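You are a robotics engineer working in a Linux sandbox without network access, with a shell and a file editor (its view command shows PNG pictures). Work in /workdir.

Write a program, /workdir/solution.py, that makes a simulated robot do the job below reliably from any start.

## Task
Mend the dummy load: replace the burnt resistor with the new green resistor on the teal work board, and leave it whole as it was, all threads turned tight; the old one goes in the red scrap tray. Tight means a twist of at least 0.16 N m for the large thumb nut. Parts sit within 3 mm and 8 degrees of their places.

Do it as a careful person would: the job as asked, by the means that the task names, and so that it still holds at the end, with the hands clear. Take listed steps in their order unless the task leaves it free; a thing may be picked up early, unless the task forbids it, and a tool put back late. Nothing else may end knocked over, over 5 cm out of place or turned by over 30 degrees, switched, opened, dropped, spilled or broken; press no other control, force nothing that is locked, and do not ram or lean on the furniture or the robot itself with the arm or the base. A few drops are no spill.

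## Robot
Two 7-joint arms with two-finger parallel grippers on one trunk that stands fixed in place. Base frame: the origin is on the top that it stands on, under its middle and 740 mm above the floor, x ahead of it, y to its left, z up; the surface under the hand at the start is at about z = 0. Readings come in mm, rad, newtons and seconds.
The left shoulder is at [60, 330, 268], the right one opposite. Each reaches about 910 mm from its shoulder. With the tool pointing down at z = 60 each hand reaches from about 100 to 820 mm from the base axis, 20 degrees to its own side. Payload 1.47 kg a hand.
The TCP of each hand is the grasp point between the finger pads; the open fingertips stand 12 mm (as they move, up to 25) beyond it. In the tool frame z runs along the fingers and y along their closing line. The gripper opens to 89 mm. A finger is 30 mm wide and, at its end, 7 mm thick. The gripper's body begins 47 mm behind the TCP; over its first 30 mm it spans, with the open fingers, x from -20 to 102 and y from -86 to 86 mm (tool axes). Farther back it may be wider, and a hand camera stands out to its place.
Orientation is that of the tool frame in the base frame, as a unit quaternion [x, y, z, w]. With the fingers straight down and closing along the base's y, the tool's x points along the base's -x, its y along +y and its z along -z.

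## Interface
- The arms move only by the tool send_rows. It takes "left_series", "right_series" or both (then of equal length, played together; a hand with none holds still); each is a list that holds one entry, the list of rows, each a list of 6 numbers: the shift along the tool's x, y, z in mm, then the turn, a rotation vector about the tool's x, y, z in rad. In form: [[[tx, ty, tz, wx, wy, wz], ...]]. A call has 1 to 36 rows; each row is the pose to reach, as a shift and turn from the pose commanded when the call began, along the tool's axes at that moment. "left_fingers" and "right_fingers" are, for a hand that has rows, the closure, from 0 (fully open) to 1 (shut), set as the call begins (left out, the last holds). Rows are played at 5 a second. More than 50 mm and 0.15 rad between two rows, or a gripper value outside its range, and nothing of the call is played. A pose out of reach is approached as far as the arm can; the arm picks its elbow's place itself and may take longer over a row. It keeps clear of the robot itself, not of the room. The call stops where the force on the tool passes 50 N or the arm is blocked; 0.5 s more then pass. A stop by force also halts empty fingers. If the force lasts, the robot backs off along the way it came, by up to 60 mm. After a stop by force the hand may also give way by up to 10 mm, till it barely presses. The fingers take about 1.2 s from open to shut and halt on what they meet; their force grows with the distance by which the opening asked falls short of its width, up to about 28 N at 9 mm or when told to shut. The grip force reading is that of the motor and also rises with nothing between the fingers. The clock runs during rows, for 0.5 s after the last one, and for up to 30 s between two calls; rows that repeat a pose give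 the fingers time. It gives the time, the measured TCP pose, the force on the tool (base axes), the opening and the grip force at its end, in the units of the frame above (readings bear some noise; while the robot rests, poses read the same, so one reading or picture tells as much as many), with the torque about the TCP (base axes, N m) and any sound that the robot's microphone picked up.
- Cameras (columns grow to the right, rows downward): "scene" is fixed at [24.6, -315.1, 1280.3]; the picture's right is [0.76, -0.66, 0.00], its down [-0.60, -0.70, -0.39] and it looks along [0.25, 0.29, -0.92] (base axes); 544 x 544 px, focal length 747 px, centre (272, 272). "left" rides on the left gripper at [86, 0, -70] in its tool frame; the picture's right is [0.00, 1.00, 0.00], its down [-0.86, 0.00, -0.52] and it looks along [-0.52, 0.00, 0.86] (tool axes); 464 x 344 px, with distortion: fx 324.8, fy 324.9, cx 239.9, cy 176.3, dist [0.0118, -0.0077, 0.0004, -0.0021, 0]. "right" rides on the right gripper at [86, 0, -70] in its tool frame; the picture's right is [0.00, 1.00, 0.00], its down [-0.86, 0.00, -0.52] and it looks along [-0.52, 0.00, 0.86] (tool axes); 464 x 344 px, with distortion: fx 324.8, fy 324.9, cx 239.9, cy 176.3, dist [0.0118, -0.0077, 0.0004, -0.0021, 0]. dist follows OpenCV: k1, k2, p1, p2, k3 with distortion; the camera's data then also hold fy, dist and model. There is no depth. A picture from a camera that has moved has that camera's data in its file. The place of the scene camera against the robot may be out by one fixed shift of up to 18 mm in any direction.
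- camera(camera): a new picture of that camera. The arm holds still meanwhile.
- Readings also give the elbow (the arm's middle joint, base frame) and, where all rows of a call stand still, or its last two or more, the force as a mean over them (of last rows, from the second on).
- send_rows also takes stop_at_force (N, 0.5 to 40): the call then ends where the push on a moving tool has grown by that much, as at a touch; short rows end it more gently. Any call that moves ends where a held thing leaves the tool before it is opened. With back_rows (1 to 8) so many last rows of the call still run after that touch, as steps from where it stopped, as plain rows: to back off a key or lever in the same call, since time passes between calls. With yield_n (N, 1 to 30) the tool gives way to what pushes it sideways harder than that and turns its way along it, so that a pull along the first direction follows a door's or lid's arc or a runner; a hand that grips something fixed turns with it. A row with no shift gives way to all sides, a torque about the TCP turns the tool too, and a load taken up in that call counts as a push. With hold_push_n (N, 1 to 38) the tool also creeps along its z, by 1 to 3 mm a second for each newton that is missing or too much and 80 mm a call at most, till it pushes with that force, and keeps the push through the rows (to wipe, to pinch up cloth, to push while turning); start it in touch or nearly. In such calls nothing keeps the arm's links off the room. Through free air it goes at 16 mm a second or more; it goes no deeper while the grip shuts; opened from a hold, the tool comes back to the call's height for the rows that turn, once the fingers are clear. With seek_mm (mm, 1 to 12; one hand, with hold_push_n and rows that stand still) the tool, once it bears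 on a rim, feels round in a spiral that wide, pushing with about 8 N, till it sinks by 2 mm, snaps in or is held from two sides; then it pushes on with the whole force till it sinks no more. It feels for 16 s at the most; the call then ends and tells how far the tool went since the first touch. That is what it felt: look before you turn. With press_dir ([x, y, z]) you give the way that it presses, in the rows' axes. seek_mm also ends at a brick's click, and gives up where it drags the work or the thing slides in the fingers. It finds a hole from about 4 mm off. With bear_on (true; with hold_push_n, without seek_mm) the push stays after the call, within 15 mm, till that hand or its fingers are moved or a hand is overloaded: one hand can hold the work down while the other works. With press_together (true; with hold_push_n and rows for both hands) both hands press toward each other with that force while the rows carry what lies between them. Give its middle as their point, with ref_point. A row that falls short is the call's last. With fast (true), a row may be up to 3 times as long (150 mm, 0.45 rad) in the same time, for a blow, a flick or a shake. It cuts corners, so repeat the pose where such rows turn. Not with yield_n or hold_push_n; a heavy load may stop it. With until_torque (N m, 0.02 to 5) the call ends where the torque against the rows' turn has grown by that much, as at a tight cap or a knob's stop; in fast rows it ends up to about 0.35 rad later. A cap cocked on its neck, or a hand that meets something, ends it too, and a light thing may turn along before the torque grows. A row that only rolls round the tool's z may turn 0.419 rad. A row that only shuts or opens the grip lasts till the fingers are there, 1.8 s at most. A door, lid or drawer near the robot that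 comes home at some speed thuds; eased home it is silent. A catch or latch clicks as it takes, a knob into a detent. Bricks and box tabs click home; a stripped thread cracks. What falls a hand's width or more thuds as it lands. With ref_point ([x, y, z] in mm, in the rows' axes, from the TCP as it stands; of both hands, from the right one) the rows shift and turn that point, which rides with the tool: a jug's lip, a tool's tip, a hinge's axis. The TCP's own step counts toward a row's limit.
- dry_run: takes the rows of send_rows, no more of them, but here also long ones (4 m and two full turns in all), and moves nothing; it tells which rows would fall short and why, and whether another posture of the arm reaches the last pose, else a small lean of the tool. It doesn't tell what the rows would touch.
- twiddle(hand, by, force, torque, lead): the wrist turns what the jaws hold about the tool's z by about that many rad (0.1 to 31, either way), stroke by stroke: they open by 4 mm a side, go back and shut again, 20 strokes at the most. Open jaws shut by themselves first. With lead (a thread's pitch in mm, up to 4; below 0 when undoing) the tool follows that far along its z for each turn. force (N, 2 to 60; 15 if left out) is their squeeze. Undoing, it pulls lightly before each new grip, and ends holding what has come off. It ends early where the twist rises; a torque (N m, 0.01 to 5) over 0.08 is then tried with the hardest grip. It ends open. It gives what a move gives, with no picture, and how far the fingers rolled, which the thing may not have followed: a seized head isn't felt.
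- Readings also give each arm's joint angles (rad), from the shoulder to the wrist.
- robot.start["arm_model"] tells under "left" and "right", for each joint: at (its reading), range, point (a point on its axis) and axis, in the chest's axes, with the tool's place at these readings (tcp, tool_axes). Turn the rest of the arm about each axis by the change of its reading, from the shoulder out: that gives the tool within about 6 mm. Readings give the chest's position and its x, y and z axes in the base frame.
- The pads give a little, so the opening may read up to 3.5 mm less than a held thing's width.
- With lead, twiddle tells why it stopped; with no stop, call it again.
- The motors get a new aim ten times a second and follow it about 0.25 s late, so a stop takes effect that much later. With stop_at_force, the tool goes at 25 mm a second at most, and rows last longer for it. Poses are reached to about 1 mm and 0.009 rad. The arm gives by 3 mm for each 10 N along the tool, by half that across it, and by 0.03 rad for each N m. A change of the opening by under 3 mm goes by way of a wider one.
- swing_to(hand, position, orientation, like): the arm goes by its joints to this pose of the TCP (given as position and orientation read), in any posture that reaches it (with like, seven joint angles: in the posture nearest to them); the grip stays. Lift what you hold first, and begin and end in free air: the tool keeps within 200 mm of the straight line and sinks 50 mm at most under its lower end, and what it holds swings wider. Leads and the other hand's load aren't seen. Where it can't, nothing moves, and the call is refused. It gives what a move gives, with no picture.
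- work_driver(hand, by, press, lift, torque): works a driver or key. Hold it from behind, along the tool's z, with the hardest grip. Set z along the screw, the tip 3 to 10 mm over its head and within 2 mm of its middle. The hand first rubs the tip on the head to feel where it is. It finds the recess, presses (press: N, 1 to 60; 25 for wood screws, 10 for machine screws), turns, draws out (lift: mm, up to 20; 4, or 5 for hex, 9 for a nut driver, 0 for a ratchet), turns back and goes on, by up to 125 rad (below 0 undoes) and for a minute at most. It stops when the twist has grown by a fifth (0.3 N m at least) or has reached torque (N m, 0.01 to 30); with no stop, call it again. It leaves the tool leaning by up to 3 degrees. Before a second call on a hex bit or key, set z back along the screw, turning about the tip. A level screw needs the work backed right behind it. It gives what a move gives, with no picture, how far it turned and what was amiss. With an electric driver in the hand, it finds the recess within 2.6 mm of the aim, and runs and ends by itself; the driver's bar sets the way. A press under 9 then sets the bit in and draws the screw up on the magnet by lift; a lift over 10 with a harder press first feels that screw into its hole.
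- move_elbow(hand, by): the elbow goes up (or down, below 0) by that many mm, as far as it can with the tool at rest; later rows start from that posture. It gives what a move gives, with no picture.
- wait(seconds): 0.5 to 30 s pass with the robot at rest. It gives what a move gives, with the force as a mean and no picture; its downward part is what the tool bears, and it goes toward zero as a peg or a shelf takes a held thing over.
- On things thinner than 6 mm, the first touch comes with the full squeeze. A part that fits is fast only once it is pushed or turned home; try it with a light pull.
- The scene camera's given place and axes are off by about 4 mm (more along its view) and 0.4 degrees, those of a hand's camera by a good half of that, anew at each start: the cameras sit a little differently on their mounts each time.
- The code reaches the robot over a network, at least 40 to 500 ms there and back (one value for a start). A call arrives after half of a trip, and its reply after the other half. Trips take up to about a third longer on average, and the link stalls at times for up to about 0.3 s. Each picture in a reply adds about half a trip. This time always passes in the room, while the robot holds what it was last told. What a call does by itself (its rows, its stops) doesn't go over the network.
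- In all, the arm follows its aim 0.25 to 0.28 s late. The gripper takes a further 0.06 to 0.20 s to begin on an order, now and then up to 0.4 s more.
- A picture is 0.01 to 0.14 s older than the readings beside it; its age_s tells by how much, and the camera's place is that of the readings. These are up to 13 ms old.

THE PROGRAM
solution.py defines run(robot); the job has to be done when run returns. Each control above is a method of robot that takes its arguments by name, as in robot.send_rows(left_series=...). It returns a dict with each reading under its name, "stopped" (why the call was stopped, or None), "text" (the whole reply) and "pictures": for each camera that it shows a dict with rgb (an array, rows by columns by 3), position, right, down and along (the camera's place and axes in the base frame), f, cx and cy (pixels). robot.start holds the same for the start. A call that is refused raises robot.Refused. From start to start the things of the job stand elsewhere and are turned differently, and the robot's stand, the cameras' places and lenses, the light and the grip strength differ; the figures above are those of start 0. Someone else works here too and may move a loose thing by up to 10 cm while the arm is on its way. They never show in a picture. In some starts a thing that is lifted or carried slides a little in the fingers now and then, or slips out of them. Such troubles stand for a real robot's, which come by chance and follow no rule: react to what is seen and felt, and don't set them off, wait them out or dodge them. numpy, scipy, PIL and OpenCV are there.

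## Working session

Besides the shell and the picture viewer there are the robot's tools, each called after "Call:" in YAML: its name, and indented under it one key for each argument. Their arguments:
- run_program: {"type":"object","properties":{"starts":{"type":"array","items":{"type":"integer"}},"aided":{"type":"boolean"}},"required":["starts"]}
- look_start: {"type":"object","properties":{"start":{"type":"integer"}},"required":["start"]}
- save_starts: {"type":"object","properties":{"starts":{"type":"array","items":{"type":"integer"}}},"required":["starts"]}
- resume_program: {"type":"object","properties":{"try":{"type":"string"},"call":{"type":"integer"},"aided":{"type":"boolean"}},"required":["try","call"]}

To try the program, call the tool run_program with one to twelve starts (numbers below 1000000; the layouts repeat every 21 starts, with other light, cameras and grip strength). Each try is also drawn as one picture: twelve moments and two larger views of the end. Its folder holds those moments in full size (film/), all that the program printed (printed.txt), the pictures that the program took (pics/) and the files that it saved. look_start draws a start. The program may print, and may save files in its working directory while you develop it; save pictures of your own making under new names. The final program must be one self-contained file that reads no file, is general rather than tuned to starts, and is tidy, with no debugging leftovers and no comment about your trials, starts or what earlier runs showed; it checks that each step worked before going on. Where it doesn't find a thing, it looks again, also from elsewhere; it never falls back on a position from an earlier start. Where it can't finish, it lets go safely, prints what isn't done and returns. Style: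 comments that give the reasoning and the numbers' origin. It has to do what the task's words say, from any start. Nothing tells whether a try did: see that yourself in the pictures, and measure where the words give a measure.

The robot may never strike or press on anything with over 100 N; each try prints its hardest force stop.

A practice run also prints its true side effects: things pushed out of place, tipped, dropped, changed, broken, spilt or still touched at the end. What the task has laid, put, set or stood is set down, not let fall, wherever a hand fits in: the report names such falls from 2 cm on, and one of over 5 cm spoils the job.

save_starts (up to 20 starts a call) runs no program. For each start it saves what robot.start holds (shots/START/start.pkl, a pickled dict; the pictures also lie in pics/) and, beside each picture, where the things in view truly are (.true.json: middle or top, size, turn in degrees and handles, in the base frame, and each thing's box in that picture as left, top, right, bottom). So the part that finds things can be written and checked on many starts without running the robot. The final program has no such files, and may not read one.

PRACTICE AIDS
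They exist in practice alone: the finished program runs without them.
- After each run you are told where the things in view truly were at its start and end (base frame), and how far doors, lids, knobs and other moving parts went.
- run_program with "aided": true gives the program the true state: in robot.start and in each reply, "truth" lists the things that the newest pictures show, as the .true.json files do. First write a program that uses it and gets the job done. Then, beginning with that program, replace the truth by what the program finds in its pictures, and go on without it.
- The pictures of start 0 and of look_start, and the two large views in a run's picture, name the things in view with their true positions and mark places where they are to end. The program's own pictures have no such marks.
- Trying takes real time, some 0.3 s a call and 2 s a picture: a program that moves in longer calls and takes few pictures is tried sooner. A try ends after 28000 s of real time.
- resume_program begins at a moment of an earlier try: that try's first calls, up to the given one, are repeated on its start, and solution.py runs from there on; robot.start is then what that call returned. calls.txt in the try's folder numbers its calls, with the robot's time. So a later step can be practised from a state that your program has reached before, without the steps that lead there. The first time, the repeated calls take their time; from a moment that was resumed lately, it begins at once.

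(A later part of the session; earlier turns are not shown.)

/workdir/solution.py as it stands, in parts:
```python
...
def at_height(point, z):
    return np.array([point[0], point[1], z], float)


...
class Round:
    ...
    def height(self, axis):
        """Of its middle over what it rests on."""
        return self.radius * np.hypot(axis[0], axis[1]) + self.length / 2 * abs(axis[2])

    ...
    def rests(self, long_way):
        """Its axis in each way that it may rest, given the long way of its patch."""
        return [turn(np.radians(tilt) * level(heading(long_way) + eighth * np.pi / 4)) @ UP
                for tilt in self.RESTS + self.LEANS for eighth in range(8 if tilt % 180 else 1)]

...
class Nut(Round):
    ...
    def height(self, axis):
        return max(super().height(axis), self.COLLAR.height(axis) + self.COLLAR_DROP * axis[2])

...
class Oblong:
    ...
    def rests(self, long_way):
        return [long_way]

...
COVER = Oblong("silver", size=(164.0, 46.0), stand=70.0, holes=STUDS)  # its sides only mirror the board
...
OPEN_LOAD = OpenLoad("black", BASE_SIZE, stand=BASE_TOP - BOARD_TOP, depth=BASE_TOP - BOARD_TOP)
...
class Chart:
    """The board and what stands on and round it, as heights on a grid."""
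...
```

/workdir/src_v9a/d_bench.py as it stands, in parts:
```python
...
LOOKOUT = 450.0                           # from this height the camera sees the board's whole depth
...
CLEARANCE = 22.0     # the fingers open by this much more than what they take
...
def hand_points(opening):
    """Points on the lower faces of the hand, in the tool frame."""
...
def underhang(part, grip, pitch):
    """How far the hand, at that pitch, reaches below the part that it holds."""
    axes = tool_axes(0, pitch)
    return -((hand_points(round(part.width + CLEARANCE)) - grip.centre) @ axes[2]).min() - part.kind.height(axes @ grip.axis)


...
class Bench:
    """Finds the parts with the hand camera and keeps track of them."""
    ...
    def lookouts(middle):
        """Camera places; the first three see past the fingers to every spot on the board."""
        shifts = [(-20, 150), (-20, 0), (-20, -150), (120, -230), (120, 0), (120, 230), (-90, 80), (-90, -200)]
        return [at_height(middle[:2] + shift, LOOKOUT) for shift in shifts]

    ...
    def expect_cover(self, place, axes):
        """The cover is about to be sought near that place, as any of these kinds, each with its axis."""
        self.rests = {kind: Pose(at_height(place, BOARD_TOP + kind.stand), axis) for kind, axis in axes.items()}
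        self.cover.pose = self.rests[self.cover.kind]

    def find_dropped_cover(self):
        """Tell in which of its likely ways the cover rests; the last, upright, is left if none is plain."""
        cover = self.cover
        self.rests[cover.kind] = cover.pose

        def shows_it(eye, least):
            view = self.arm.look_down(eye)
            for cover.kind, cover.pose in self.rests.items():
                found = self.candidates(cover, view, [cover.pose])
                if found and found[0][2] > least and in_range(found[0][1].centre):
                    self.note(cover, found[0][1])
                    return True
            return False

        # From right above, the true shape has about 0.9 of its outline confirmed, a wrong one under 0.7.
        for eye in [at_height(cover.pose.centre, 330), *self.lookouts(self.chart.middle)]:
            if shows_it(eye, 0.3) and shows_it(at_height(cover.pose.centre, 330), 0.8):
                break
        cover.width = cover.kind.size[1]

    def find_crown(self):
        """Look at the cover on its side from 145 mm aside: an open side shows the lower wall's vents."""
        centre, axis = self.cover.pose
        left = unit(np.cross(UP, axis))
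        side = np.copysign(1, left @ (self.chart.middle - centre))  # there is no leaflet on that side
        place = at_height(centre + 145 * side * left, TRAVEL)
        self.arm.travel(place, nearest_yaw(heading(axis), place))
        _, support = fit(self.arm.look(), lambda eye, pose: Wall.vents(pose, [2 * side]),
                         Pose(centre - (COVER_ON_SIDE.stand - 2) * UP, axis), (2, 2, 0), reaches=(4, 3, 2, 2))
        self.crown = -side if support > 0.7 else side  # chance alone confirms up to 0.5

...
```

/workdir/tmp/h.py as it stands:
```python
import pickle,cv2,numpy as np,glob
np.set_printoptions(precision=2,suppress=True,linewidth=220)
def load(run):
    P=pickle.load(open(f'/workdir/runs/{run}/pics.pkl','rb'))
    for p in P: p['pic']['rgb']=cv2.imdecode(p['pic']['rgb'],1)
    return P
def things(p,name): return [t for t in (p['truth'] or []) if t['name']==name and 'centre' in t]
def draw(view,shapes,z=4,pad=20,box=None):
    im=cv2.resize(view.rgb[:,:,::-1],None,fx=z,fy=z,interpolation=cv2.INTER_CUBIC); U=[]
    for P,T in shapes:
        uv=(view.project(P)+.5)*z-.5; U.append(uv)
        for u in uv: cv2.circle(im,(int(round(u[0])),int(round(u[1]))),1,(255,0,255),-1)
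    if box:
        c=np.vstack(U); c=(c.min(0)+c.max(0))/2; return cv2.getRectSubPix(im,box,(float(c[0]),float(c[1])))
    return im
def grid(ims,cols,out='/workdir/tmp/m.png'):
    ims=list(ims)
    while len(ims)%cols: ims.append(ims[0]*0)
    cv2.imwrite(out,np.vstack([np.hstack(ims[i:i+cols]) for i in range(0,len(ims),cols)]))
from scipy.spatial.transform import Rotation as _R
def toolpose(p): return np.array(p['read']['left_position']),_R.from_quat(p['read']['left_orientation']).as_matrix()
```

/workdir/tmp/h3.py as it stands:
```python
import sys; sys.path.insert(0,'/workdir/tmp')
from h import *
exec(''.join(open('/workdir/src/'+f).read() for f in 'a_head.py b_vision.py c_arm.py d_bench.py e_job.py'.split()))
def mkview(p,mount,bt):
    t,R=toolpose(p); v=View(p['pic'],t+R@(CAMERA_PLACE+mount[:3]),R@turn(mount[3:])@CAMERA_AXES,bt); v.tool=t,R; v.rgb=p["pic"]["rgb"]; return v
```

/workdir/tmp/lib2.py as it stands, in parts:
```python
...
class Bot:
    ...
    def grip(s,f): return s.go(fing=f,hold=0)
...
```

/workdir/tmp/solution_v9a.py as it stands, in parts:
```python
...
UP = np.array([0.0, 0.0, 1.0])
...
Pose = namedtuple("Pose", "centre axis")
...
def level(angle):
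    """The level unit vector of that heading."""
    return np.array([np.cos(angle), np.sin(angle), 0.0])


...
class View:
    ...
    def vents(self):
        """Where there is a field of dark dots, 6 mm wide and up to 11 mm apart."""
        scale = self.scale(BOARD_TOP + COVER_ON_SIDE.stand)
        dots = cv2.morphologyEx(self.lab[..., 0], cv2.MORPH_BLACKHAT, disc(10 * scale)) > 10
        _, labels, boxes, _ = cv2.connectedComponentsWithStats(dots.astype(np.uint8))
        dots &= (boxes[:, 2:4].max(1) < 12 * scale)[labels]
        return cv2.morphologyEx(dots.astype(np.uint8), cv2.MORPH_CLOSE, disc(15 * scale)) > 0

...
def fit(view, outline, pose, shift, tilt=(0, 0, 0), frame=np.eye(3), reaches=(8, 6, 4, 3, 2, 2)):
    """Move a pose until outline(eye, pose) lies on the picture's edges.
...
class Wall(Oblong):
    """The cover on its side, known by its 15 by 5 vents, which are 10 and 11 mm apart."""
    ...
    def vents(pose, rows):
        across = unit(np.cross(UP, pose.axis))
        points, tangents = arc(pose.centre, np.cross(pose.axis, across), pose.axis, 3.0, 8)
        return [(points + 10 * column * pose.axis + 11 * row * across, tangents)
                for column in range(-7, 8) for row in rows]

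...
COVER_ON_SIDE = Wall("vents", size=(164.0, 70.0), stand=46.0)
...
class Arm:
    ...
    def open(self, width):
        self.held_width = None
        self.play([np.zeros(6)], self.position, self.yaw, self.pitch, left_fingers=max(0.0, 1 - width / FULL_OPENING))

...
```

View /workdir/tmp/m044.png

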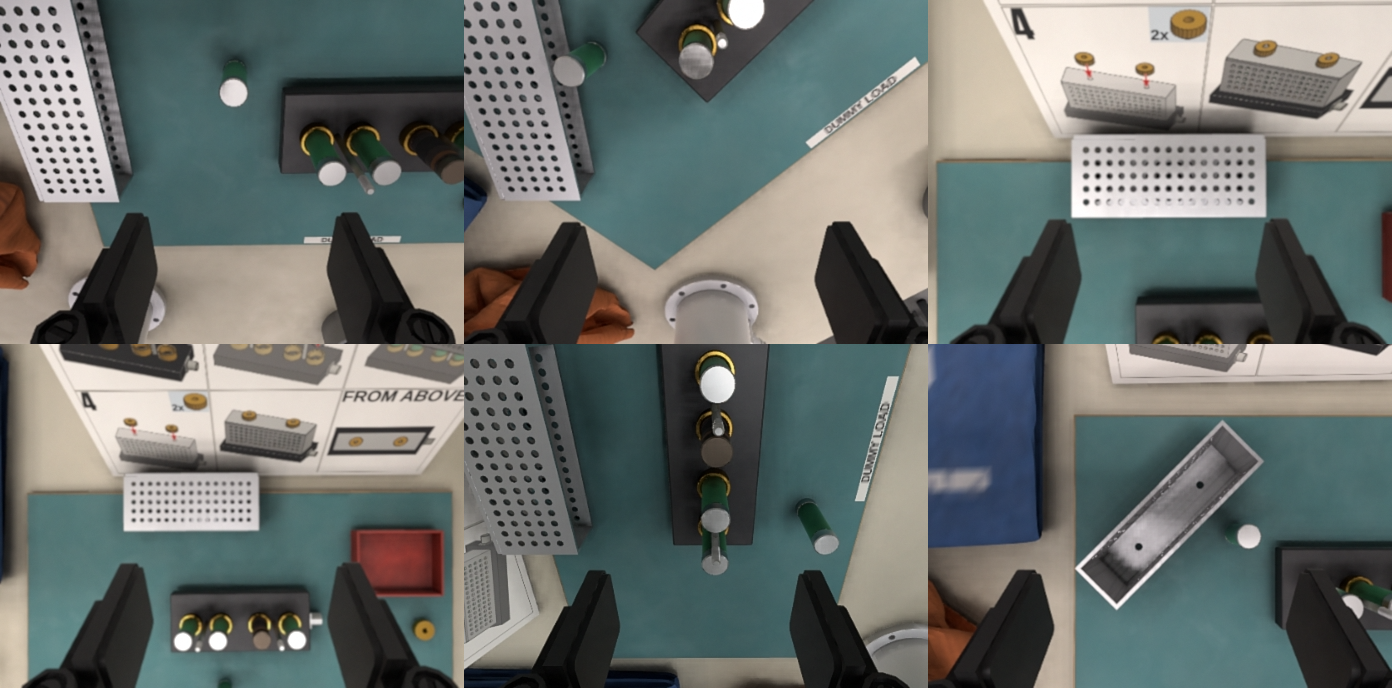

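```bash
cd /workdir/tmp; cat > t96.py <<'E'
from h3 import *
import glob,os
run='044_start55'; P=load(run); mount,bt,_=pickle.load(open(f'/workdir/runs/{run}/state.pkl','rb'))
for n in (28,29,30,31,32,37,38,39):
    v=mkview(P[n],mount,bt); out=[]
    for x in (513,517,518,519):
        p,s=fit(v,COVER_ON_SIDE.outline,Pose(np.array([x,145.3,55]),level(np.pi/2)),(4,4,0),(0,0,3)); out.append('%.1f/%.2f'%(p.centre[0],s))
    print(n,out)
for d in sorted(glob.glob('/workdir/runs/04[0-4]_*')):
    run=os.path.basename(d)
    if not os.path.exists(d+'/pics.pkl'): continue
    P=load(run); mount,bt,_=pickle.load(open(d+'/state.pkl','rb'))
    for n,p in enumerate(P):
        if p['tag'].endswith('find_crown'):
            T=[t for q in P[:n+1] for t in (q['truth'] or []) if t['name']=='vented cover' and 'centre' in t][-1]
            v=mkview(p,mount,bt); pose=Pose(np.r_[T['centre'][:2],55],level(np.radians(T['yaw'])))
            pose,s=fit(v,COVER_ON_SIDE.outline,pose,(2,2,0),(0,0,3))
            side=np.sign((v.eye-pose.centre)@np.cross(UP,pose.axis))
            def sup(shift):
                return round(float(fit(v,lambda e,q:Wall.vents(q,[2*side]),Pose(pose.centre-44*UP+shift*pose.axis,pose.axis),(2,2,0),reaches=(4,3,2,2))[1]),2)
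            print(run,n,T['centre'],T['yaw'],'side',side,'row',sup(0),'half',sup(5))
E
python3 t96.py
```

```text
28 ['512.3/0.43', '518.1/0.68', '518.1/0.69', '518.1/0.67']
29 ['511.9/0.39', '517.1/0.67', '517.1/0.67', '517.1/0.68']
30 ['513.3/0.42', '518.9/0.98', '518.9/0.98', '518.9/0.97']
31 ['511.9/0.40', '517.1/0.64', '517.1/0.63', '517.1/0.64']
32 ['512.3/0.43', '517.9/0.97', '517.9/0.97', '517.9/0.97']
37 ['512.3/0.43', '517.9/0.94', '517.9/0.93', '517.9/0.93']
38 ['511.9/0.39', '517.1/0.60', '517.1/0.61', '517.1/0.60']
39 ['513.0/0.43', '518.6/0.97', '518.6/0.97', '518.6/0.97']
040_start1 35 [472.0, 59.0, 32.0] 88.0 side 1.0 row 0.86 half 0.41
040_start1 45 [472.0, 59.0, 32.0] 88.0 side 1.0 row 0.84 half 0.45
040_start1 55 [472.0, 59.0, 32.0] 88.0 side 1.0 row 0.95 half 0.42
040_start1 65 [472.0, 59.0, 32.0] 88.0 side 1.0 row 0.9 half 0.43
040_start1 75 [472.0, 59.0, 32.0] 88.0 side 1.0 row 0.9 half 0.43
040_start1 85 [472.0, 59.0, 32.0] 88.0 side 1.0 row 0.91 half 0.47
040_start1 95 [472.0, 59.0, 32.0] 88.0 side 1.0 row 0.92 half 0.42
040_start1 105 [472.0, 59.0, 32.0] 88.0 side 1.0 row 0.84 half 0.46
040_start1 115 [472.0, 59.0, 32.0] 88.0 side 1.0 row 0.97 half 0.43
040_start1 125 [472.0, 59.0, 32.0] 88.0 side 1.0 row 0.95 half 0.44
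040_start1 135 [472.0, 59.0, 32.0] 88.0 side 1.0 row 0.88 half 0.43
040_start1 145 [472.0, 59.0, 32.0] 88.0 side 1.0 row 0.83 half 0.42
040_start3 25 [273.0, 380.0, 32.0] 46.0 side -1.0 row 0.87 half 0.78
040_start3 35 [273.0, 380.0, 32.0] 46.0 side -1.0 row 0.84 half 0.49
040_start3 45 [273.0, 380.0, 32.0] 46.0 side -1.0 row 0.82 half 0.83
040_start3 55 [273.0, 380.0, 32.0] 46.0 side -1.0 row 0.79 half 0.56
040_start3 65 [273.0, 380.0, 32.0] 46.0 side -1.0 row 0.85 half 0.57
040_start3 75 [273.0, 380.0, 32.0] 46.0 side -1.0 row 0.78 half 0.73
040_start3 85 [273.0, 380.0, 32.0] 46.0 side -1.0 row 0.78 half 0.66
040_start3 95 [273.0, 380.0, 32.0] 46.0 side -1.0 row 0.82 half 0.83
040_start3 105 [273.0, 380.0, 32.0] 46.0 side -1.0 row 0.88 half 0.55
040_start3 115 [273.0, 380.0, 32.0] 46.0 side -1.0 row 0.78 half 0.56
040_start3 125 [273.0, 380.0, 32.0] 46.0 side -1.0 row 0.86 half 0.78
040_start3 135 [273.0, 380.0, 32.0] 46.0 side -1.0 row 0.78 half 0.54
042_start3 2 [273.0, 380.0, 32.0] 46.0 side -1.0 row 0.78 half 0.85
042_start3 9 [437.0, 355.0, 32.0] 0.0 side -1.0 row 0.78 half 0.58
042_start3 12 [437.0, 355.0, 32.0] 0.0 side -1.0 row 0.9 half 0.63
042_start3 15 [437.0, 355.0, 32.0] 0.0 side -1.0 row 0.81 half 0.61
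042_start3 18 [437.0, 355.0, 32.0] 0.0 side -1.0 row 0.88 half 0.55
042_start3 21 [437.0, 355.0, 32.0] 0.0 side -1.0 row 0.9 half 0.58
043_start3 2 [273.0, 380.0, 32.0] 46.0 side -1.0 row 0.8 half 0.84
043_start3 9 [339.0, 331.0, 32.0] -135.0 side 1.0 row 0.03 half 0.03
044_start44 34 [523.0, 245.0, 32.0] -91.0 side -1.0 row 0.97 half 0.45
044_start44 41 [348.0, 329.0, 32.0] 45.0 side -1.0 row 0.72 half 0.54
044_start49 26 [394.0, 232.0, 32.0] 0.0 side -1.0 row 0.88 half 0.69
044_start49 33 [382.0, 186.0, 32.0] 0.0 side -1.0 row 0.87 half 0.63
044_start52 33 [468.0, 37.0, 32.0] 90.0 side 1.0 row 1.0 half 0.46
044_start52 39 [461.0, 39.0, 32.0] 90.0 side 1.0 row 1.0 half 0.42
044_start52 46 [335.0, 229.0, 32.0] 0.0 side -1.0 row 0.03 half 0.03
044_start52 53 [406.0, 181.0, 32.0] 90.0 side 1.0 row 1.0 half 0.44
044_start57 26 [345.0, 305.0, 32.0] -1.0 side -1.0 row 0.78 half 0.61
044_start57 33 [381.0, 229.0, 32.0] -45.0 side -1.0 row 0.63 half 0.38
044_start59 26 [462.0, 251.0, 32.0] -45.0 side -1.0 row 0.89 half 0.4
044_start59 33 [420.0, 222.0, 32.0] 135.0 side 1.0 row 0.06 half 0.03
```

```bash
cd /workdir; python3 - <<'E'
p='src/d_bench.py'; s=open(p).read()
def rep(a,b):
    global s
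    assert s.count(a)==1,a; s=s.replace(a,b)
rep('''        cover = self.cover
        self.rests[cover.kind] = cover.pose

        def shows_it(eye, least):
            view = self.arm.look_down(eye)
''','''        cover = self.cover

        def shows_it(eye, least):
            self.rests[cover.kind] = cover.pose
            view = self.arm.look_down(eye)
''')
rep('''        for eye in [at_height(cover.pose.centre, 330), *self.lookouts(self.chart.middle)]:
            if shows_it(eye, 0.3) and shows_it(at_height(cover.pose.centre, 330), 0.8):
                break
''','''        # Its shine may spoil that at one height.
        for eye in [at_height(cover.pose.centre, 330), *self.lookouts(self.chart.middle)]:
            if shows_it(eye, 0.3):
                place = cover.pose.centre
                if any(shows_it(at_height(place, height), 0.8) for height in (330, LOOKOUT)):
                    break
''')
rep("self.crown = -side if support > 0.7 else side  # chance alone confirms up to 0.5",
    "self.crown = -side if support > 0.35 else side  # its blank top confirms under 0.1, half-hidden vents 0.6")
open(p,'w').write(s)
E
./build.sh; awk 'length>120{print FILENAME": "FNR": "length}' solution.py; python3 -m pyflakes solution.py 2>&1 | head; head -40 solution.py; sed -n '/    def note(self/,/^    def confirm/p' solution.py
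cat > tmp/t97.py <<'E'
from h3 import *
run='044_start55'; P=load(run); mount,bt,ch=pickle.load(open(f'/workdir/runs/{run}/state.pkl','rb'))
class A:
    def look_down(s,eye):
        vs=[(n,mkview(P[n],mount,bt)) for n in range(28,43)]
        n,v=min(vs,key=lambda e:np.linalg.norm(e[1].eye-eye)); print('look',eye.round(),n); return v
b=Bench(A()); b.chart=Chart.__new__(Chart); vars(b.chart).update(ch)
b.load.kind=OPEN_LOAD; b.load.pose=Pose(np.array([364,86,33.]),level(-np.pi/2)); b.tray.pose=Pose(np.array([439,-119,35.]),level(np.pi/2))
b.cover.pose=Pose(np.array([470,143,79.]),level(-np.pi/2))
b.expect_cover(np.array([470,143,79.]),dict.fromkeys((COVER_ON_SIDE,COVER),level(-np.pi/2)))
b.find_dropped_cover(); print(b.cover.kind.size,b.cover.pose,b.cover.width)
E
cd tmp; python3 t97.py
```

```text
1872 ../solution.py
solution.py: 904: 125
python3.13: No module named pyflakes
"""Mend the dummy load: swap its burnt resistor for the new one and close it up again.

The left arm does the work, guided by its own camera; the right one is parked.
    1. Survey the board, and calibrate the hand camera on the load's two thumb nuts.
    2. Undo both nuts, lift off the cover, and lay them on free spots of the board.
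    3. Tell the burnt resistor by its colour, pull it, and stand it in the scrap tray.
    4. Plug in the new one, put the cover back, run both nuts down and measure them tight.
Things get moved and grips can slip, so every part is looked at again until the fingers shut on
it, and is measured in the hand before it is fitted. One that is lost is sought anew, fetched
back to the board, and stood up if it has fallen over.

Units are mm, rad, N and N m; places are in the base frame. Sizes and heights were measured on
the parts; where the parts stand is always taken from the pictures.
"""
import contextlib
import functools
import itertools
from collections import namedtuple

import cv2
import numpy as np
from scipy.optimize import least_squares
from scipy.spatial.transform import Rotation

UP = np.array([0.0, 0.0, 1.0])

# Heights above the table top.
BOARD_TOP = 9.0
TRAY_FLOOR = 13.0
BASE_TOP = 33.0       # the load's black base: resistors and cover stand on it
SOCKET_RIM = 45.0
COVER_TOP = 103.0
STUD_TIP = 119.0

# The load's plan: offsets along its length from its middle.
BASE_SIZE = (180.0, 76.0)
PLUG = 16.0           # stands out at one end
STUDS = (-43.0, 43.0)
SOCKETS = (-62.0, -24.0, 24.0, 62.0)
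THREAD_LENGTH = 6.0   # a nut rises this far before it comes off, by 1 mm a turn
    def note(self, part, pose):
        """Keep the pose. A thing that looks the same both ways round keeps its sense."""
        if part.kind.reversible:
            sense = part.pose.axis if part.pose else level(outward(pose.centre)) + 2 * UP
            pose = Pose(pose.centre, pose.axis * (1 if pose.axis @ sense >= 0 else -1))
        if part is self.load and part.kind is SHUT_LOAD:
            self.cover.pose = pose
            if part.pose and max(gap(pose.centre + stud * pose.axis, self.on_load(stud, 0)) for stud in STUDS) < 2:
                return  # within the cover's play on its studs: the load itself has not moved
        riders = [(nut, self.stud_under(nut, nut.pose)) for nut in self.nuts if part is self.load and nut.pose]
        part.pose = pose
        for nut, stud in riders:
            if stud is not None:
                nut.pose = Pose(self.on_load(stud, nut.pose.centre[2]), UP)

    def recognise(self, part, view):
        """Update the part's pose from a close look, if that shows it beyond doubt."""
        guesses = [part.pose]
        stud = self.stud_under(part, part.pose)
        if stud is not None:
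            guesses = [Pose(self.on_load(stud, z), UP) for z in (NUT_HOME, NUT_LOOSE)]
        found = self.candidates(part, view, guesses)
        if not found or found[0][2] < part.sure:
            return False
        pose = found[0][1]
        stud = self.stud_under(part, pose)
        if stud is not None:  # its height is where the line of sight to it passes the stud
            sight, axis = pose.centre - view.eye, self.on_load(stud, 0)
            share = (axis - view.eye)[:2] @ sight[:2] / (sight[:2] @ sight[:2])
            pose = Pose(at_height(axis, np.clip(view.eye[2] + share * sight[2], NUT_HOME, NUT_LOOSE)), UP)
        self.note(part, pose)
        return True

    def stays(self, part):
        """Whether a new look shows the part where it was, as far as other things let it be seen."""
        before, view = part.pose, self.arm.look()
        if not self.recognise(part, view):
            hidden = self.chart.room(self.blocks(part))(sight_line(before.centre, view.eye)) < 5
            return hidden or view.match(part.kind, before) > 0.35
        if self.astray(part, before) and gap(part.pose.centre, before.centre) < 8:  # still between the fingers
            part.pose = before
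        swing = np.linalg.norm(part.pose.axis - before.axis) * max(part.kind.plan(before.axis)) / 2
        return max(np.linalg.norm(part.pose.centre - before.centre), swing) < 4

    def confirm(self, part):
look [470. 143. 330.] 28
look [518. 145. 330.] 29
look [518. 145. 450.] 37
(164.0, 70.0) Pose(centre=array([517.86, 145.22,  55.  ]), axis=array([ 0.01, -1.  ,  0.  ])) 70.0
```

```bash
cd /workdir; sed -n 898,906p solution.py; python3 - <<'E'
p='src/d_bench.py'; s=open(p).read()
a='''    return -((hand_points(round(part.width + CLEARANCE)) - grip.centre) @ axes[2]).min() - part.kind.height(axes @ grip.axis)
'''
b='''    hand = hand_points(round(part.width + CLEARANCE)) - grip.centre
    return -(hand @ axes[2]).min() - part.kind.height(axes @ grip.axis)
'''
assert s.count(a)==1; open(p,'w').write(s.replace(a,b))
E
./build.sh; awk 'length>120{print FILENAME": "FNR": "length}' solution.py
python3 - <<'E'
import ast,re,collections
src=open('/workdir/solution.py').read(); t=ast.parse(src)
names=[n.name for n in ast.walk(t) if isinstance(n,(ast.FunctionDef,ast.ClassDef))]
for n in t.body:
    if isinstance(n,ast.Assign):
        for x in n.targets: names+= [y.id for y in ast.walk(x) if isinstance(y,ast.Name)]
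    if isinstance(n,(ast.Import,ast.ImportFrom)): names+=[a.asname or a.name for a in n.names]
print('unused',[n for n in set(names) if len(re.findall(r'\b'+n+r'\b',src))<2])
print([l for l in src.split('\n') if re.search(r'truth|open\(["\']|pickle|log\(|trial|\bstart \d|TODO',l)])
E
rm -rf src_v9; cp -r src src_v9; cp solution.py tmp/solution_v9.py; md5sum solution.py
```

```text
    return WRIST_SWING + 0.3 if pitch < 0.6 else 0.9


def underhang(part, grip, pitch):
    """How far the hand, at that pitch, reaches below the part that it holds."""
    axes = tool_axes(0, pitch)
    return -((hand_points(round(part.width + CLEARANCE)) - grip.centre) @ axes[2]).min() - part.kind.height(axes @ grip.axis)


1873 ../solution.py
unused []
['    """log(R/G), log(B/G) and log G of each pixel. Light and colour cast only shift these."""', '    log = np.log(cv2.GaussianBlur(np.asarray(rgb, np.float32), (0, 0), 1.0) + 4)']
e34d0754765f02bc634cac91e632ecf5  solution.py
```

Call:
run_program:
  starts: [96,97,98,99,102,103,104,105,106,108,109,110]

```text
start 96: the program ran to its end; ended at 972 s after 485 calls; force stops 0; side effects: none; picture: runs/045_start96/film.png
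truly, at the start (base frame, mm): green resistor middle [445.0, 147.0, 41.0], turned 68.0 degrees; vented cover middle [364.0, 136.0, 68.0], turned -90.0 degrees; large thumb nut middle [364.0, 179.0, 110.0], turned -90.0 degrees; large thumb nut middle [364.0, 93.0, 110.0], turned -90.0 degrees; red scrap tray top [439.0, -69.0, 13.0], turned 90.0 degrees; red scrap tray middle [439.0, -69.0, 22.0], turned -90.0 degrees; dummy load base middle [364.0, 128.0, 64.0], turned -90.0 degrees; teal work board middle [374.0, 136.0, 12.0], turned -90.0 degrees; green t-shirt middle [329.0, -318.0, 42.0], its own corners (two of the hem, then the upper outer ends) [[293.0, -197.0, 2.0], [195.0, -351.0, 11.0], [265.0, -376.0, 11.0], [343.0, -264.0, 1.0]], the middle of its top edge [277.0, -423.0, 8.0], 12% lying open; dummy load leaflet middle [650.0, 158.0, 133.0], turned -89.0 degrees
truly, at the end (base frame, mm): vented cover middle [364.0, 135.0, 68.0], turned -90.0 degrees; large thumb nut middle [364.0, 179.0, 110.0], turned 83.0 degrees; large thumb nut middle [363.0, 93.0, 110.0], turned 48.0 degrees; burnt resistor middle [438.0, -69.0, 45.0], turned -90.0 degrees; red scrap tray top [439.0, -69.0, 13.0], turned 90.0 degrees; dummy load base middle [364.0, 128.0, 64.0], turned -90.0 degrees; folded blue t-shirt middle [582.0, 587.0, 29.0], turned -89.0 degrees; teal work board middle [374.0, 136.0, 12.0], turned -90.0 degrees
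The dummy load is mended, and the burnt resistor is in the scrap tray.

start 97: the program ran to its end; ended at 1004 s after 560 calls; force stops 0; side effects: none; picture: runs/045_start97/film.png
truly, at the start (base frame, mm): green resistor middle [272.0, 107.0, 41.0], turned 67.0 degrees; vented cover middle [364.0, 86.0, 68.0], turned -90.0 degrees; large thumb nut middle [364.0, 129.0, 110.0], turned -90.0 degrees; large thumb nut middle [364.0, 43.0, 110.0], turned -90.0 degrees; red scrap tray top [439.0, -119.0, 13.0], turned 90.0 degrees; red scrap tray middle [439.0, -119.0, 22.0], turned -90.0 degrees; dummy load base middle [364.0, 78.0, 64.0], turned -90.0 degrees; teal work board middle [374.0, 86.0, 12.0], turned -90.0 degrees; dummy load leaflet middle [652.0, 49.0, 133.0], turned -90.0 degrees; orange t-shirt middle [278.0, 548.0, 51.0], its own corners (two of the hem, then the upper outer ends) [[279.0, 634.0, 1.0], [250.0, 596.0, 2.0], [187.0, 470.0, 1.0], [207.0, 614.0, 1.0]], the middle of its top edge [241.0, 494.0, 77.0], 11% lying open; green t-shirt middle [329.0, -368.0, 42.0], its own corners (two of the hem, then the upper outer ends) [[293.0, -247.0, 2.0], [195.0, -401.0, 11.0], [265.0, -426.0, 11.0], [343.0, -314.0, 1.0]], the middle of its top edge [277.0, -473.0, 8.0], 12% lying open
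truly, at the end (base frame, mm): vented cover middle [365.0, 85.0, 68.0], turned -90.0 degrees; large thumb nut middle [364.0, 129.0, 110.0], turned 162.0 degrees; large thumb nut middle [364.0, 43.0, 110.0], turned 101.0 degrees; burnt resistor middle [439.0, -118.0, 45.0], turned -90.0 degrees; red scrap tray top [439.0, -119.0, 13.0], turned 90.0 degrees; orange t-shirt middle [278.0, 548.0, 51.0], its own corners (two of the hem, then the upper outer ends) [[279.0, 634.0, 1.0], [250.0, 596.0, 2.0], [187.0, 470.0, 1.0], [207.0, 614.0, 1.0]], the middle of its top edge [241.0, 494.0, 77.0], 11% lying open; folded blue t-shirt middle [582.0, 537.0, 29.0], turned -89.0 degrees; folded blue t-shirt middle [588.0, 544.0, 10.0], turned -91.0 degrees
The cover: it slipped out of the fingers. Trying again.
The first nut: it slipped out of the fingers. Trying again.
The first nut: it has to be stood up first. Trying again.
The first nut: it slipped out of the fingers. Trying again.
The dummy load is mended, and the burnt resistor is in the scrap tray.

start 98: the program ran to its end; ended at 1069 s after 503 calls; force stops 0; side effects: none; picture: runs/045_start98/film.png
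truly, at the start (base frame, mm): green resistor middle [226.0, 44.0, 41.0], turned 103.0 degrees; vented cover middle [364.0, 136.0, 68.0], turned -90.0 degrees; large thumb nut middle [364.0, 179.0, 110.0], turned -90.0 degrees; large thumb nut middle [364.0, 93.0, 110.0], turned -90.0 degrees; red scrap tray top [354.0, -120.0, 13.0], turned -54.0 degrees; dummy load leaflet middle [658.0, 106.0, 133.0], turned -89.0 degrees; red scrap tray middle [354.0, -120.0, 22.0], turned 126.0 degrees; dummy load base middle [364.0, 128.0, 64.0], turned -90.0 degrees; orange t-shirt middle [278.0, 598.0, 51.0], its own corners (two of the hem, then the upper outer ends) [[279.0, 684.0, 1.0], [250.0, 646.0, 2.0], [187.0, 520.0, 1.0], [207.0, 664.0, 1.0]], the middle of its top edge [241.0, 544.0, 77.0], 11% lying open; teal work board middle [374.0, 136.0, 12.0], turned -90.0 degrees; green t-shirt middle [329.0, -318.0, 42.0], its own corners (two of the hem, then the upper outer ends) [[293.0, -197.0, 2.0], [195.0, -351.0, 11.0], [265.0, -376.0, 11.0], [343.0, -264.0, 1.0]], the middle of its top edge [277.0, -423.0, 8.0], 12% lying open
truly, at the end (base frame, mm): vented cover middle [364.0, 136.0, 68.0], turned -90.0 degrees; large thumb nut middle [364.0, 179.0, 110.0], turned 39.0 degrees; large thumb nut middle [364.0, 93.0, 110.0], turned -51.0 degrees; burnt resistor middle [353.0, -120.0, 45.0], turned -54.0 degrees; red scrap tray top [354.0, -120.0, 13.0], turned -54.0 degrees; orange t-shirt middle [278.0, 598.0, 51.0], its own corners (two of the hem, then the upper outer ends) [[279.0, 684.0, 1.0], [250.0, 646.0, 2.0], [187.0, 520.0, 1.0], [207.0, 664.0, 1.0]], the middle of its top edge [241.0, 544.0, 77.0], 11% lying open; dummy load base middle [364.0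, 128.0, 64.0], turned -90.0 degrees; folded blue t-shirt middle [582.0, 587.0, 29.0], turned -89.0 degrees; teal work board middle [374.0, 136.0, 12.0], turned -90.0 degrees
The second nut: it slipped out of the fingers. Trying again.
The dummy load is mended, and the burnt resistor is in the scrap tray.

start 99: the program ran to its end; ended at 858 s after 506 calls; force stops 0; side effects: none; picture: runs/045_start99/film.png
truly, at the start (base frame, mm): green resistor middle [365.0, 166.0, 41.0], turned -32.0 degrees; vented cover middle [314.0, 36.0, 68.0], turned -90.0 degrees; large thumb nut middle [314.0, 79.0, 110.0], turned -90.0 degrees; large thumb nut middle [314.0, -7.0, 110.0], turned -90.0 degrees; red scrap tray top [337.0, -181.0, 13.0], turned 163.0 degrees; red scrap tray middle [337.0, -181.0, 22.0], turned -17.0 degrees; dummy load base middle [314.0, 28.0, 64.0], turned -90.0 degrees; dummy load leaflet middle [615.0, 79.0, 133.0], turned -89.0 degrees; teal work board middle [324.0, 36.0, 12.0], turned -90.0 degrees; folded blue t-shirt middle [532.0, 487.0, 29.0], turned -89.0 degrees; green t-shirt middle [279.0, -418.0, 42.0], its own corners (two of the hem, then the upper outer ends) [[243.0, -297.0, 2.0], [145.0, -451.0, 11.0], [215.0, -476.0, 11.0], [293.0, -364.0, 1.0]], the middle of its top edge [227.0, -523.0, 8.0], 12% lying open; folded blue t-shirt middle [538.0, 494.0, 10.0], turned -91.0 degrees
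truly, at the end (base frame, mm): vented cover middle [313.0, 35.0, 68.0], turned -90.0 degrees; large thumb nut middle [314.0, 79.0, 110.0], turned 96.0 degrees; large thumb nut middle [313.0, -7.0, 110.0], turned -21.0 degrees; burnt resistor middle [338.0, -181.0, 45.0], turned -17.0 degrees; red scrap tray top [337.0, -181.0, 13.0], turned 163.0 degrees
The first nut: it slipped out of the fingers. Trying again.
The dummy load is mended, and the burnt resistor is in the scrap tray.

start 102: the program ran to its end; ended at 856 s after 498 calls; force stops 0; side effects: none; picture: runs/045_start102/film.png
truly, at the start (base frame, mm): green resistor middle [361.0, -45.0, 41.0], turned 41.0 degrees; vented cover middle [364.0, 136.0, 68.0], turned -90.0 degrees; large thumb nut middle [364.0, 179.0, 110.0], turned -90.0 degrees; large thumb nut middle [364.0, 93.0, 110.0], turned -90.0 degrees; red scrap tray top [439.0, -69.0, 13.0], turned 90.0 degrees; red scrap tray middle [439.0, -69.0, 22.0], turned -90.0 degrees; dummy load base middle [364.0, 128.0, 64.0], turned -90.0 degrees; green t-shirt middle [328.0, -318.0, 42.0], its own corners (two of the hem, then the upper outer ends) [[292.0, -197.0, 2.0], [195.0, -351.0, 11.0], [265.0, -376.0, 11.0], [342.0, -265.0, 1.0]], the middle of its top edge [277.0, -423.0, 8.0], 12% lying open; teal work board middle [374.0, 136.0, 12.0], turned -90.0 degrees; dummy load leaflet middle [665.0, 128.0, 133.0], turned -89.0 degrees
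truly, at the end (base frame, mm): vented cover middle [364.0, 136.0, 68.0], turned -90.0 degrees; large thumb nut middle [364.0, 179.0, 110.0], turned 130.0 degrees; large thumb nut middle [363.0, 93.0, 110.0], turned 38.0 degrees; burnt resistor middle [438.0, -70.0, 45.0], turned -90.0 degrees; red scrap tray top [439.0, -69.0, 13.0], turned 90.0 degrees; dummy load base middle [364.0, 128.0, 64.0], turned -90.0 degrees; folded blue t-shirt middle [583.0, 587.0, 29.0], turned -89.0 degrees; teal work board middle [374.0, 136.0, 12.0], turned -90.0 degrees
The dummy load is mended, and the burnt resistor is in the scrap tray.

start 103: the program ran to its end; ended at 880 s after 474 calls; force stops 0; side effects: none; picture: runs/045_start103/film.png
truly, at the start (base frame, mm): green resistor middle [245.0, 41.0, 41.0], turned 161.0 degrees; vented cover middle [364.0, 36.0, 68.0], turned -90.0 degrees; large thumb nut middle [364.0, 79.0, 110.0], turned -90.0 degrees; large thumb nut middle [364.0, -7.0, 110.0], turned -90.0 degrees; red scrap tray top [244.0, -52.0, 13.0], turned 157.0 degrees; dummy load base middle [364.0, 28.0, 64.0], turned -90.0 degrees; dummy load leaflet middle [653.0, 20.0, 133.0], turned -92.0 degrees; red scrap tray middle [244.0, -52.0, 22.0], turned -23.0 degrees; teal work board middle [374.0, 36.0, 12.0], turned -90.0 degrees; green t-shirt middle [329.0, -418.0, 42.0], its own corners (two of the hem, then the upper outer ends) [[293.0, -297.0, 2.0], [195.0, -451.0, 11.0], [265.0, -476.0, 11.0], [343.0, -364.0, 1.0]], the middle of its top edge [277.0, -523.0, 8.0], 12% lying open
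truly, at the end (base frame, mm): vented cover middle [365.0, 35.0, 68.0], turned -90.0 degrees; large thumb nut middle [364.0, 79.0, 110.0], turned 8.0 degrees; large thumb nut middle [364.0, -7.0, 110.0], turned 106.0 degrees; burnt resistor middle [244.0, -53.0, 45.0], turned -23.0 degrees; red scrap tray top [244.0, -52.0, 13.0], turned 157.0 degrees; orange t-shirt middle [278.0, 498.0, 51.0], its own corners (two of the hem, then the upper outer ends) [[279.0, 584.0, 1.0], [250.0, 546.0, 2.0], [187.0, 420.0, 1.0], [207.0, 564.0, 1.0]], the middle of its top edge [241.0, 444.0, 77.0], 11% lying open; folded blue t-shirt middle [582.0, 487.0, 29.0], turned -89.0 degrees; folded blue t-shirt middle [588.0, 494.0, 10.0], turned -91.0 degrees
The dummy load is mended, and the burnt resistor is in the scrap tray.

start 104: the program ran to its end; ended at 943 s after 486 calls; force stops 0; side effects: none; picture: runs/045_start104/film.png
truly, at the start (base frame, mm): green resistor middle [225.0, -46.0, 41.0], turned 160.0 degrees; vented cover middle [364.0, 36.0, 68.0], turned -90.0 degrees; large thumb nut middle [364.0, 79.0, 110.0], turned -90.0 degrees; large thumb nut middle [364.0, -7.0, 110.0], turned -90.0 degrees; red scrap tray top [217.0, -128.0, 13.0], turned 171.0 degrees; red scrap tray middle [217.0, -128.0, 22.0], turned -9.0 degrees; dummy load base middle [364.0, 28.0, 64.0], turned -90.0 degrees; teal work board middle [374.0, 36.0, 12.0], turned -90.0 degrees; green t-shirt middle [328.0, -418.0, 42.0], its own corners (two of the hem, then the upper outer ends) [[292.0, -297.0, 2.0], [195.0, -451.0, 11.0], [265.0, -476.0, 11.0], [342.0, -365.0, 1.0]], the middle of its top edge [277.0, -523.0, 8.0], 12% lying open; dummy load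 leaflet middle [660.0, 41.0, 133.0], turned -88.0 degrees
truly, at the end (base frame, mm): vented cover middle [364.0, 35.0, 68.0], turned -90.0 degrees; large thumb nut middle [364.0, 79.0, 110.0], turned -4.0 degrees; large thumb nut middle [364.0, -7.0, 110.0], turned 60.0 degrees; burnt resistor middle [217.0, -127.0, 45.0], turned -10.0 degrees; red scrap tray top [217.0, -128.0, 13.0], turned 171.0 degrees; orange t-shirt middle [278.0, 498.0, 51.0], its own corners (two of the hem, then the upper outer ends) [[279.0, 584.0, 1.0], [250.0, 546.0, 2.0], [187.0, 420.0, 1.0], [208.0, 564.0, 1.0]], the middle of its top edge [241.0, 444.0, 77.0], 11% lying open; folded blue t-shirt middle [583.0, 487.0, 29.0], turned -89.0 degrees; folded blue t-shirt middle [588.0, 493.0, 10.0], turned -91.0 degrees
The dummy load is mended, and the burnt resistor is in the scrap tray.

start 105: the program ran to its end; ended at 846 s after 506 calls; force stops 0; side effects: none; picture: runs/045_start105/film.png
truly, at the start (base frame, mm): green resistor middle [233.0, -31.0, 41.0], turned -142.0 degrees; vented cover middle [364.0, 86.0, 68.0], turned -90.0 degrees; large thumb nut middle [364.0, 129.0, 110.0], turned -90.0 degrees; large thumb nut middle [364.0, 43.0, 110.0], turned -90.0 degrees; red scrap tray top [439.0, -119.0, 13.0], turned 90.0 degrees; red scrap tray middle [439.0, -119.0, 22.0], turned -90.0 degrees; dummy load base middle [364.0, 78.0, 64.0], turned -90.0 degrees; green t-shirt middle [329.0, -368.0, 42.0], its own corners (two of the hem, then the upper outer ends) [[293.0, -247.0, 2.0], [195.0, -401.0, 11.0], [265.0, -426.0, 11.0], [343.0, -314.0, 1.0]], the middle of its top edge [277.0, -473.0, 8.0], 12% lying open; teal work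 board middle [374.0, 86.0, 12.0], turned -90.0 degrees; dummy load leaflet middle [661.0, 75.0, 133.0], turned -87.0 degrees; orange t-shirt middle [278.0, 548.0, 51.0], its own corners (two of the hem, then the upper outer ends) [[279.0, 634.0, 1.0], [250.0, 596.0, 2.0], [187.0, 470.0, 1.0], [207.0, 614.0, 1.0]], the middle of its top edge [241.0, 494.0, 77.0], 11% lying open; folded blue t-shirt middle [582.0, 537.0, 29.0], turned -89.0 degrees; folded blue t-shirt middle [588.0, 544.0, 10.0], turned -91.0 degrees
truly, at the end (base frame, mm): vented cover middle [365.0, 86.0, 68.0], turned -90.0 degrees; large thumb nut middle [364.0, 129.0, 110.0], turned 39.0 degrees; large thumb nut middle [364.0, 43.0, 110.0], turned 104.0 degrees; burnt resistor middle [440.0, -119.0, 45.0], turned -90.0 degrees; red scrap tray top [439.0, -119.0, 13.0], turned 90.0 degrees; orange t-shirt middle [278.0, 548.0, 51.0], its own corners (two of the hem, then the upper outer ends) [[279.0, 634.0, 1.0], [250.0, 596.0, 2.0], [187.0, 470.0, 1.0], [207.0, 614.0, 1.0]], the middle of its top edge [241.0, 494.0, 77.0], 11% lying open; folded blue t-shirt middle [582.0, 537.0, 29.0], turned -89.0 degrees; folded blue t-shirt middle [588.0, 544.0, 10.0], turned -91.0 degrees
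The new resistor: it slipped out of the fingers. Trying again.
The dummy load is mended, and the burnt resistor is in the scrap tray.

start 106: the program ran to its end; ended at 1258 s after 664 calls; force stops 0; side effects: none; picture: runs/045_start106/film.png
truly, at the start (base frame, mm): green resistor middle [223.0, -65.0, 41.0], turned -83.0 degrees; vented cover middle [364.0, 36.0, 68.0], turned -90.0 degrees; large thumb nut middle [364.0, 79.0, 110.0], turned -90.0 degrees; large thumb nut middle [364.0, -7.0, 110.0], turned -90.0 degrees; red scrap tray top [397.0, -171.0, 13.0], turned -20.0 degrees; red scrap tray middle [397.0, -171.0, 22.0], turned 160.0 degrees; dummy load base middle [364.0, 28.0, 64.0], turned -90.0 degrees; green t-shirt middle [329.0, -418.0, 42.0], its own corners (two of the hem, then the upper outer ends) [[293.0, -297.0, 2.0], [195.0, -451.0, 11.0], [265.0, -476.0, 11.0], [343.0, -364.0, 1.0]], the middle of its top edge [277.0, -523.0, 8.0], 12% lying open; teal work board middle [374.0, 36.0, 12.0], turned -90.0 degrees; dummy load leaflet middle [664.0, 28.0, 133.0], turned -91.0 degrees
truly, at the end (base frame, mm): vented cover middle [364.0, 36.0, 68.0], turned -90.0 degrees; large thumb nut middle [364.0, 79.0, 110.0], turned 90.0 degrees; large thumb nut middle [364.0, -7.0, 110.0], turned -29.0 degrees; burnt resistor middle [397.0, -171.0, 45.0], turned -20.0 degrees; red scrap tray top [397.0, -171.0, 13.0], turned -20.0 degrees; orange t-shirt middle [278.0, 498.0, 51.0], its own corners (two of the hem, then the upper outer ends) [[279.0, 584.0, 1.0], [250.0, 546.0, 2.0], [187.0, 420.0, 1.0], [207.0, 564.0, 1.0]], the middle of its top edge [241.0, 444.0, 77.0], 11% lying open; folded blue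 t-shirt middle [582.0, 487.0, 29.0], turned -89.0 degrees; folded blue t-shirt middle [588.0, 494.0, 10.0], turned -91.0 degrees
The cover: it slipped out of the fingers. Trying again.
The new resistor: it slipped out of the fingers. Trying again.
The new resistor: it has to be stood up first. Trying again.
The new resistor: it has to be stood up first. Trying again.
The new resistor: it has to be stood up first. Trying again.
The new resistor: it has to be stood up first. Trying again.
The dummy load is mended, and the burnt resistor is in the scrap tray.

start 108: the program ran to its end; ended at 923 s after 494 calls; force stops 0; side effects: none; picture: runs/045_start108/film.png
truly, at the start (base frame, mm): green resistor middle [404.0, 270.0, 41.0], turned -74.0 degrees; vented cover middle [364.0, 136.0, 68.0], turned -90.0 degrees; large thumb nut middle [364.0, 179.0, 110.0], turned -90.0 degrees; large thumb nut middle [364.0, 93.0, 110.0], turned -90.0 degrees; red scrap tray top [401.0, -61.0, 13.0], turned -33.0 degrees; red scrap tray middle [401.0, -61.0, 22.0], turned 147.0 degrees; dummy load base middle [364.0, 128.0, 64.0], turned -90.0 degrees; dummy load leaflet middle [654.0, 118.0, 133.0], turned -92.0 degrees; teal work board middle [374.0, 136.0, 12.0], turned -90.0 degrees; green t-shirt middle [328.0, -318.0, 42.0], its own corners (two of the hem, then the upper outer ends) [[292.0, -197.0, 2.0], [195.0, -351.0, 11.0], [265.0, -376.0, 11.0], [342.0, -265.0, 1.0]], the middle of its top edge [277.0, -423.0, 8.0], 12% lying open; orange t-shirt middle [278.0, 598.0, 51.0], its own corners (two of the hem, then the upper outer ends) [[279.0, 684.0, 1.0], [250.0, 646.0, 2.0], [187.0, 520.0, 1.0], [208.0, 664.0, 1.0]], the middle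 of its top edge [241.0, 544.0, 77.0], 11% lying open
truly, at the end (base frame, mm): vented cover middle [365.0, 136.0, 68.0], turned -90.0 degrees; large thumb nut middle [364.0, 180.0, 110.0], turned 80.0 degrees; large thumb nut middle [364.0, 94.0, 110.0], turned -3.0 degrees; burnt resistor middle [401.0, -62.0, 45.0], turned -34.0 degrees; red scrap tray top [401.0, -61.0, 13.0], turned -33.0 degrees; orange t-shirt middle [278.0, 598.0, 51.0], its own corners (two of the hem, then the upper outer ends) [[279.0, 684.0, 1.0], [250.0, 646.0, 2.0], [187.0, 520.0, 1.0], [208.0, 664.0, 1.0]], the middle of its top edge [241.0, 544.0, 77.0], 11% lying open; dummy load base middle [364.0, 129.0, 64.0], turned -90.0 degrees; folded blue t-shirt middle [583.0, 587.0, 29.0], turned -89.0 degrees; teal work board middle [374.0, 136.0, 12.0], turned -90.0 degrees
The dummy load is mended, and the burnt resistor is in the scrap tray.

start 109: the program ran to its end; ended at 896 s after 479 calls; force stops 0; side effects: none; picture: runs/045_start109/film.png
truly, at the start (base frame, mm): green resistor middle [263.0, 20.0, 41.0], turned 32.0 degrees; vented cover middle [364.0, 36.0, 68.0], turned -90.0 degrees; large thumb nut middle [364.0, 79.0, 110.0], turned -90.0 degrees; large thumb nut middle [364.0, -7.0, 110.0], turned -90.0 degrees; red scrap tray top [219.0, -124.0, 13.0], turned -1.0 degrees; dummy load base middle [364.0, 28.0, 64.0], turned -90.0 degrees; teal work board middle [374.0, 36.0, 12.0], turned -90.0 degrees; dummy load leaflet middle [655.0, 46.0, 133.0], turned -89.0 degrees; red scrap tray middle [219.0, -124.0, 22.0], turned 179.0 degrees; orange t-shirt middle [278.0, 498.0, 51.0], its own corners (two of the hem, then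 the upper outer ends) [[279.0, 584.0, 1.0], [250.0, 546.0, 2.0], [187.0, 420.0, 1.0], [207.0, 564.0, 1.0]], the middle of its top edge [241.0, 444.0, 77.0], 11% lying open; folded blue t-shirt middle [582.0, 487.0, 29.0], turned -89.0 degrees; green t-shirt middle [329.0, -418.0, 42.0], its own corners (two of the hem, then the upper outer ends) [[293.0, -297.0, 2.0], [195.0, -451.0, 11.0], [265.0, -476.0, 11.0], [343.0, -364.0, 1.0]], the middle of its top edge [277.0, -523.0, 8.0], 12% lying open; folded blue t-shirt middle [588.0, 494.0, 10.0], turned -91.0 degrees
truly, at the end (base frame, mm): vented cover middle [364.0, 36.0, 68.0], turned -90.0 degrees; large thumb nut middle [364.0, 79.0, 110.0], turned -4.0 degrees; large thumb nut middle [364.0, -7.0, 110.0], turned -29.0 degrees; burnt resistor middle [219.0, -124.0, 45.0], turned -1.0 degrees; red scrap tray top [219.0, -124.0, 13.0], turned -1.0 degrees; orange t-shirt middle [278.0, 498.0, 51.0], its own corners (two of the hem, then the upper outer ends) [[279.0, 584.0, 1.0], [250.0, 546.0, 2.0], [187.0, 420.0, 1.0], [207.0, 564.0, 1.0]], the middle of its top edge [241.0, 444.0, 77.0], 11% lying open; folded blue t-shirt middle [582.0, 487.0, 29.0], turned -89.0 degrees; folded blue t-shirt middle [588.0, 494.0, 10.0], turned -91.0 degrees
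The dummy load is mended, and the burnt resistor is in the scrap tray.

start 110: the program ran to its end; ended at 914 s after 478 calls; force stops 0; side effects: none; picture: runs/045_start110/film.png
truly, at the start (base frame, mm): green resistor middle [236.0, -196.0, 41.0], turned 122.0 degrees; vented cover middle [364.0, 36.0, 68.0], turned -90.0 degrees; large thumb nut middle [364.0, 79.0, 110.0], turned -90.0 degrees; large thumb nut middle [364.0, -7.0, 110.0], turned -90.0 degrees; red scrap tray top [241.0, 8.0, 13.0], turned -161.0 degrees; dummy load base middle [364.0, 28.0, 64.0], turned -90.0 degrees; dummy load leaflet middle [654.0, 77.0, 133.0], turned -88.0 degrees; teal work board middle [374.0, 36.0, 12.0], turned -90.0 degrees; green t-shirt middle [328.0, -418.0, 42.0], its own corners (two of the hem, then the upper outer ends) [[292.0, -297.0, 2.0], [195.0, -451.0, 11.0], [265.0, -476.0, 11.0], [342.0, -365.0, 1.0]], the middle of its top edge [277.0, -523.0, 8.0], 12% lying open; red scrap tray middle [241.0, 8.0, 22.0], turned 19.0 degrees; orange t-shirt middle [278.0, 498.0, 51.0], its own corners (two of the hem, then the upper outer ends) [[279.0, 584.0, 1.0], [250.0, 546.0, 2.0], [187.0, 420.0, 1.0], [208.0, 564.0, 1.0]], the middle of its top edge [241.0, 444.0, 77.0], 11% lying open; folded blue t-shirt middle [583.0, 487.0, 29.0], turned -89.0 degrees
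truly, at the end (base frame, mm): vented cover middle [365.0, 36.0, 68.0], turned -90.0 degrees; large thumb nut middle [364.0, 79.0, 110.0], turned -3.0 degrees; large thumb nut middle [364.0, -7.0, 110.0], turned -29.0 degrees; burnt resistor middle [242.0, 8.0, 45.0], turned 19.0 degrees; red scrap tray top [241.0, 8.0, 13.0], turned -161.0 degrees; orange t-shirt middle [278.0, 498.0, 51.0], its own corners (two of the hem, then the upper outer ends) [[279.0, 584.0, 1.0], [250.0, 546.0, 2.0], [187.0, 420.0, 1.0], [208.0, 564.0, 1.0]], the middle of its top edge [241.0, 444.0, 77.0], 11% lying open; folded blue t-shirt middle [583.0, 487.0, 29.0], turned -89.0 degrees; folded blue t-shirt middle [588.0, 493.0, 10.0], turned -91.0 degrees
The dummy load is mended, and the burnt resistor is in the scrap tray.
```

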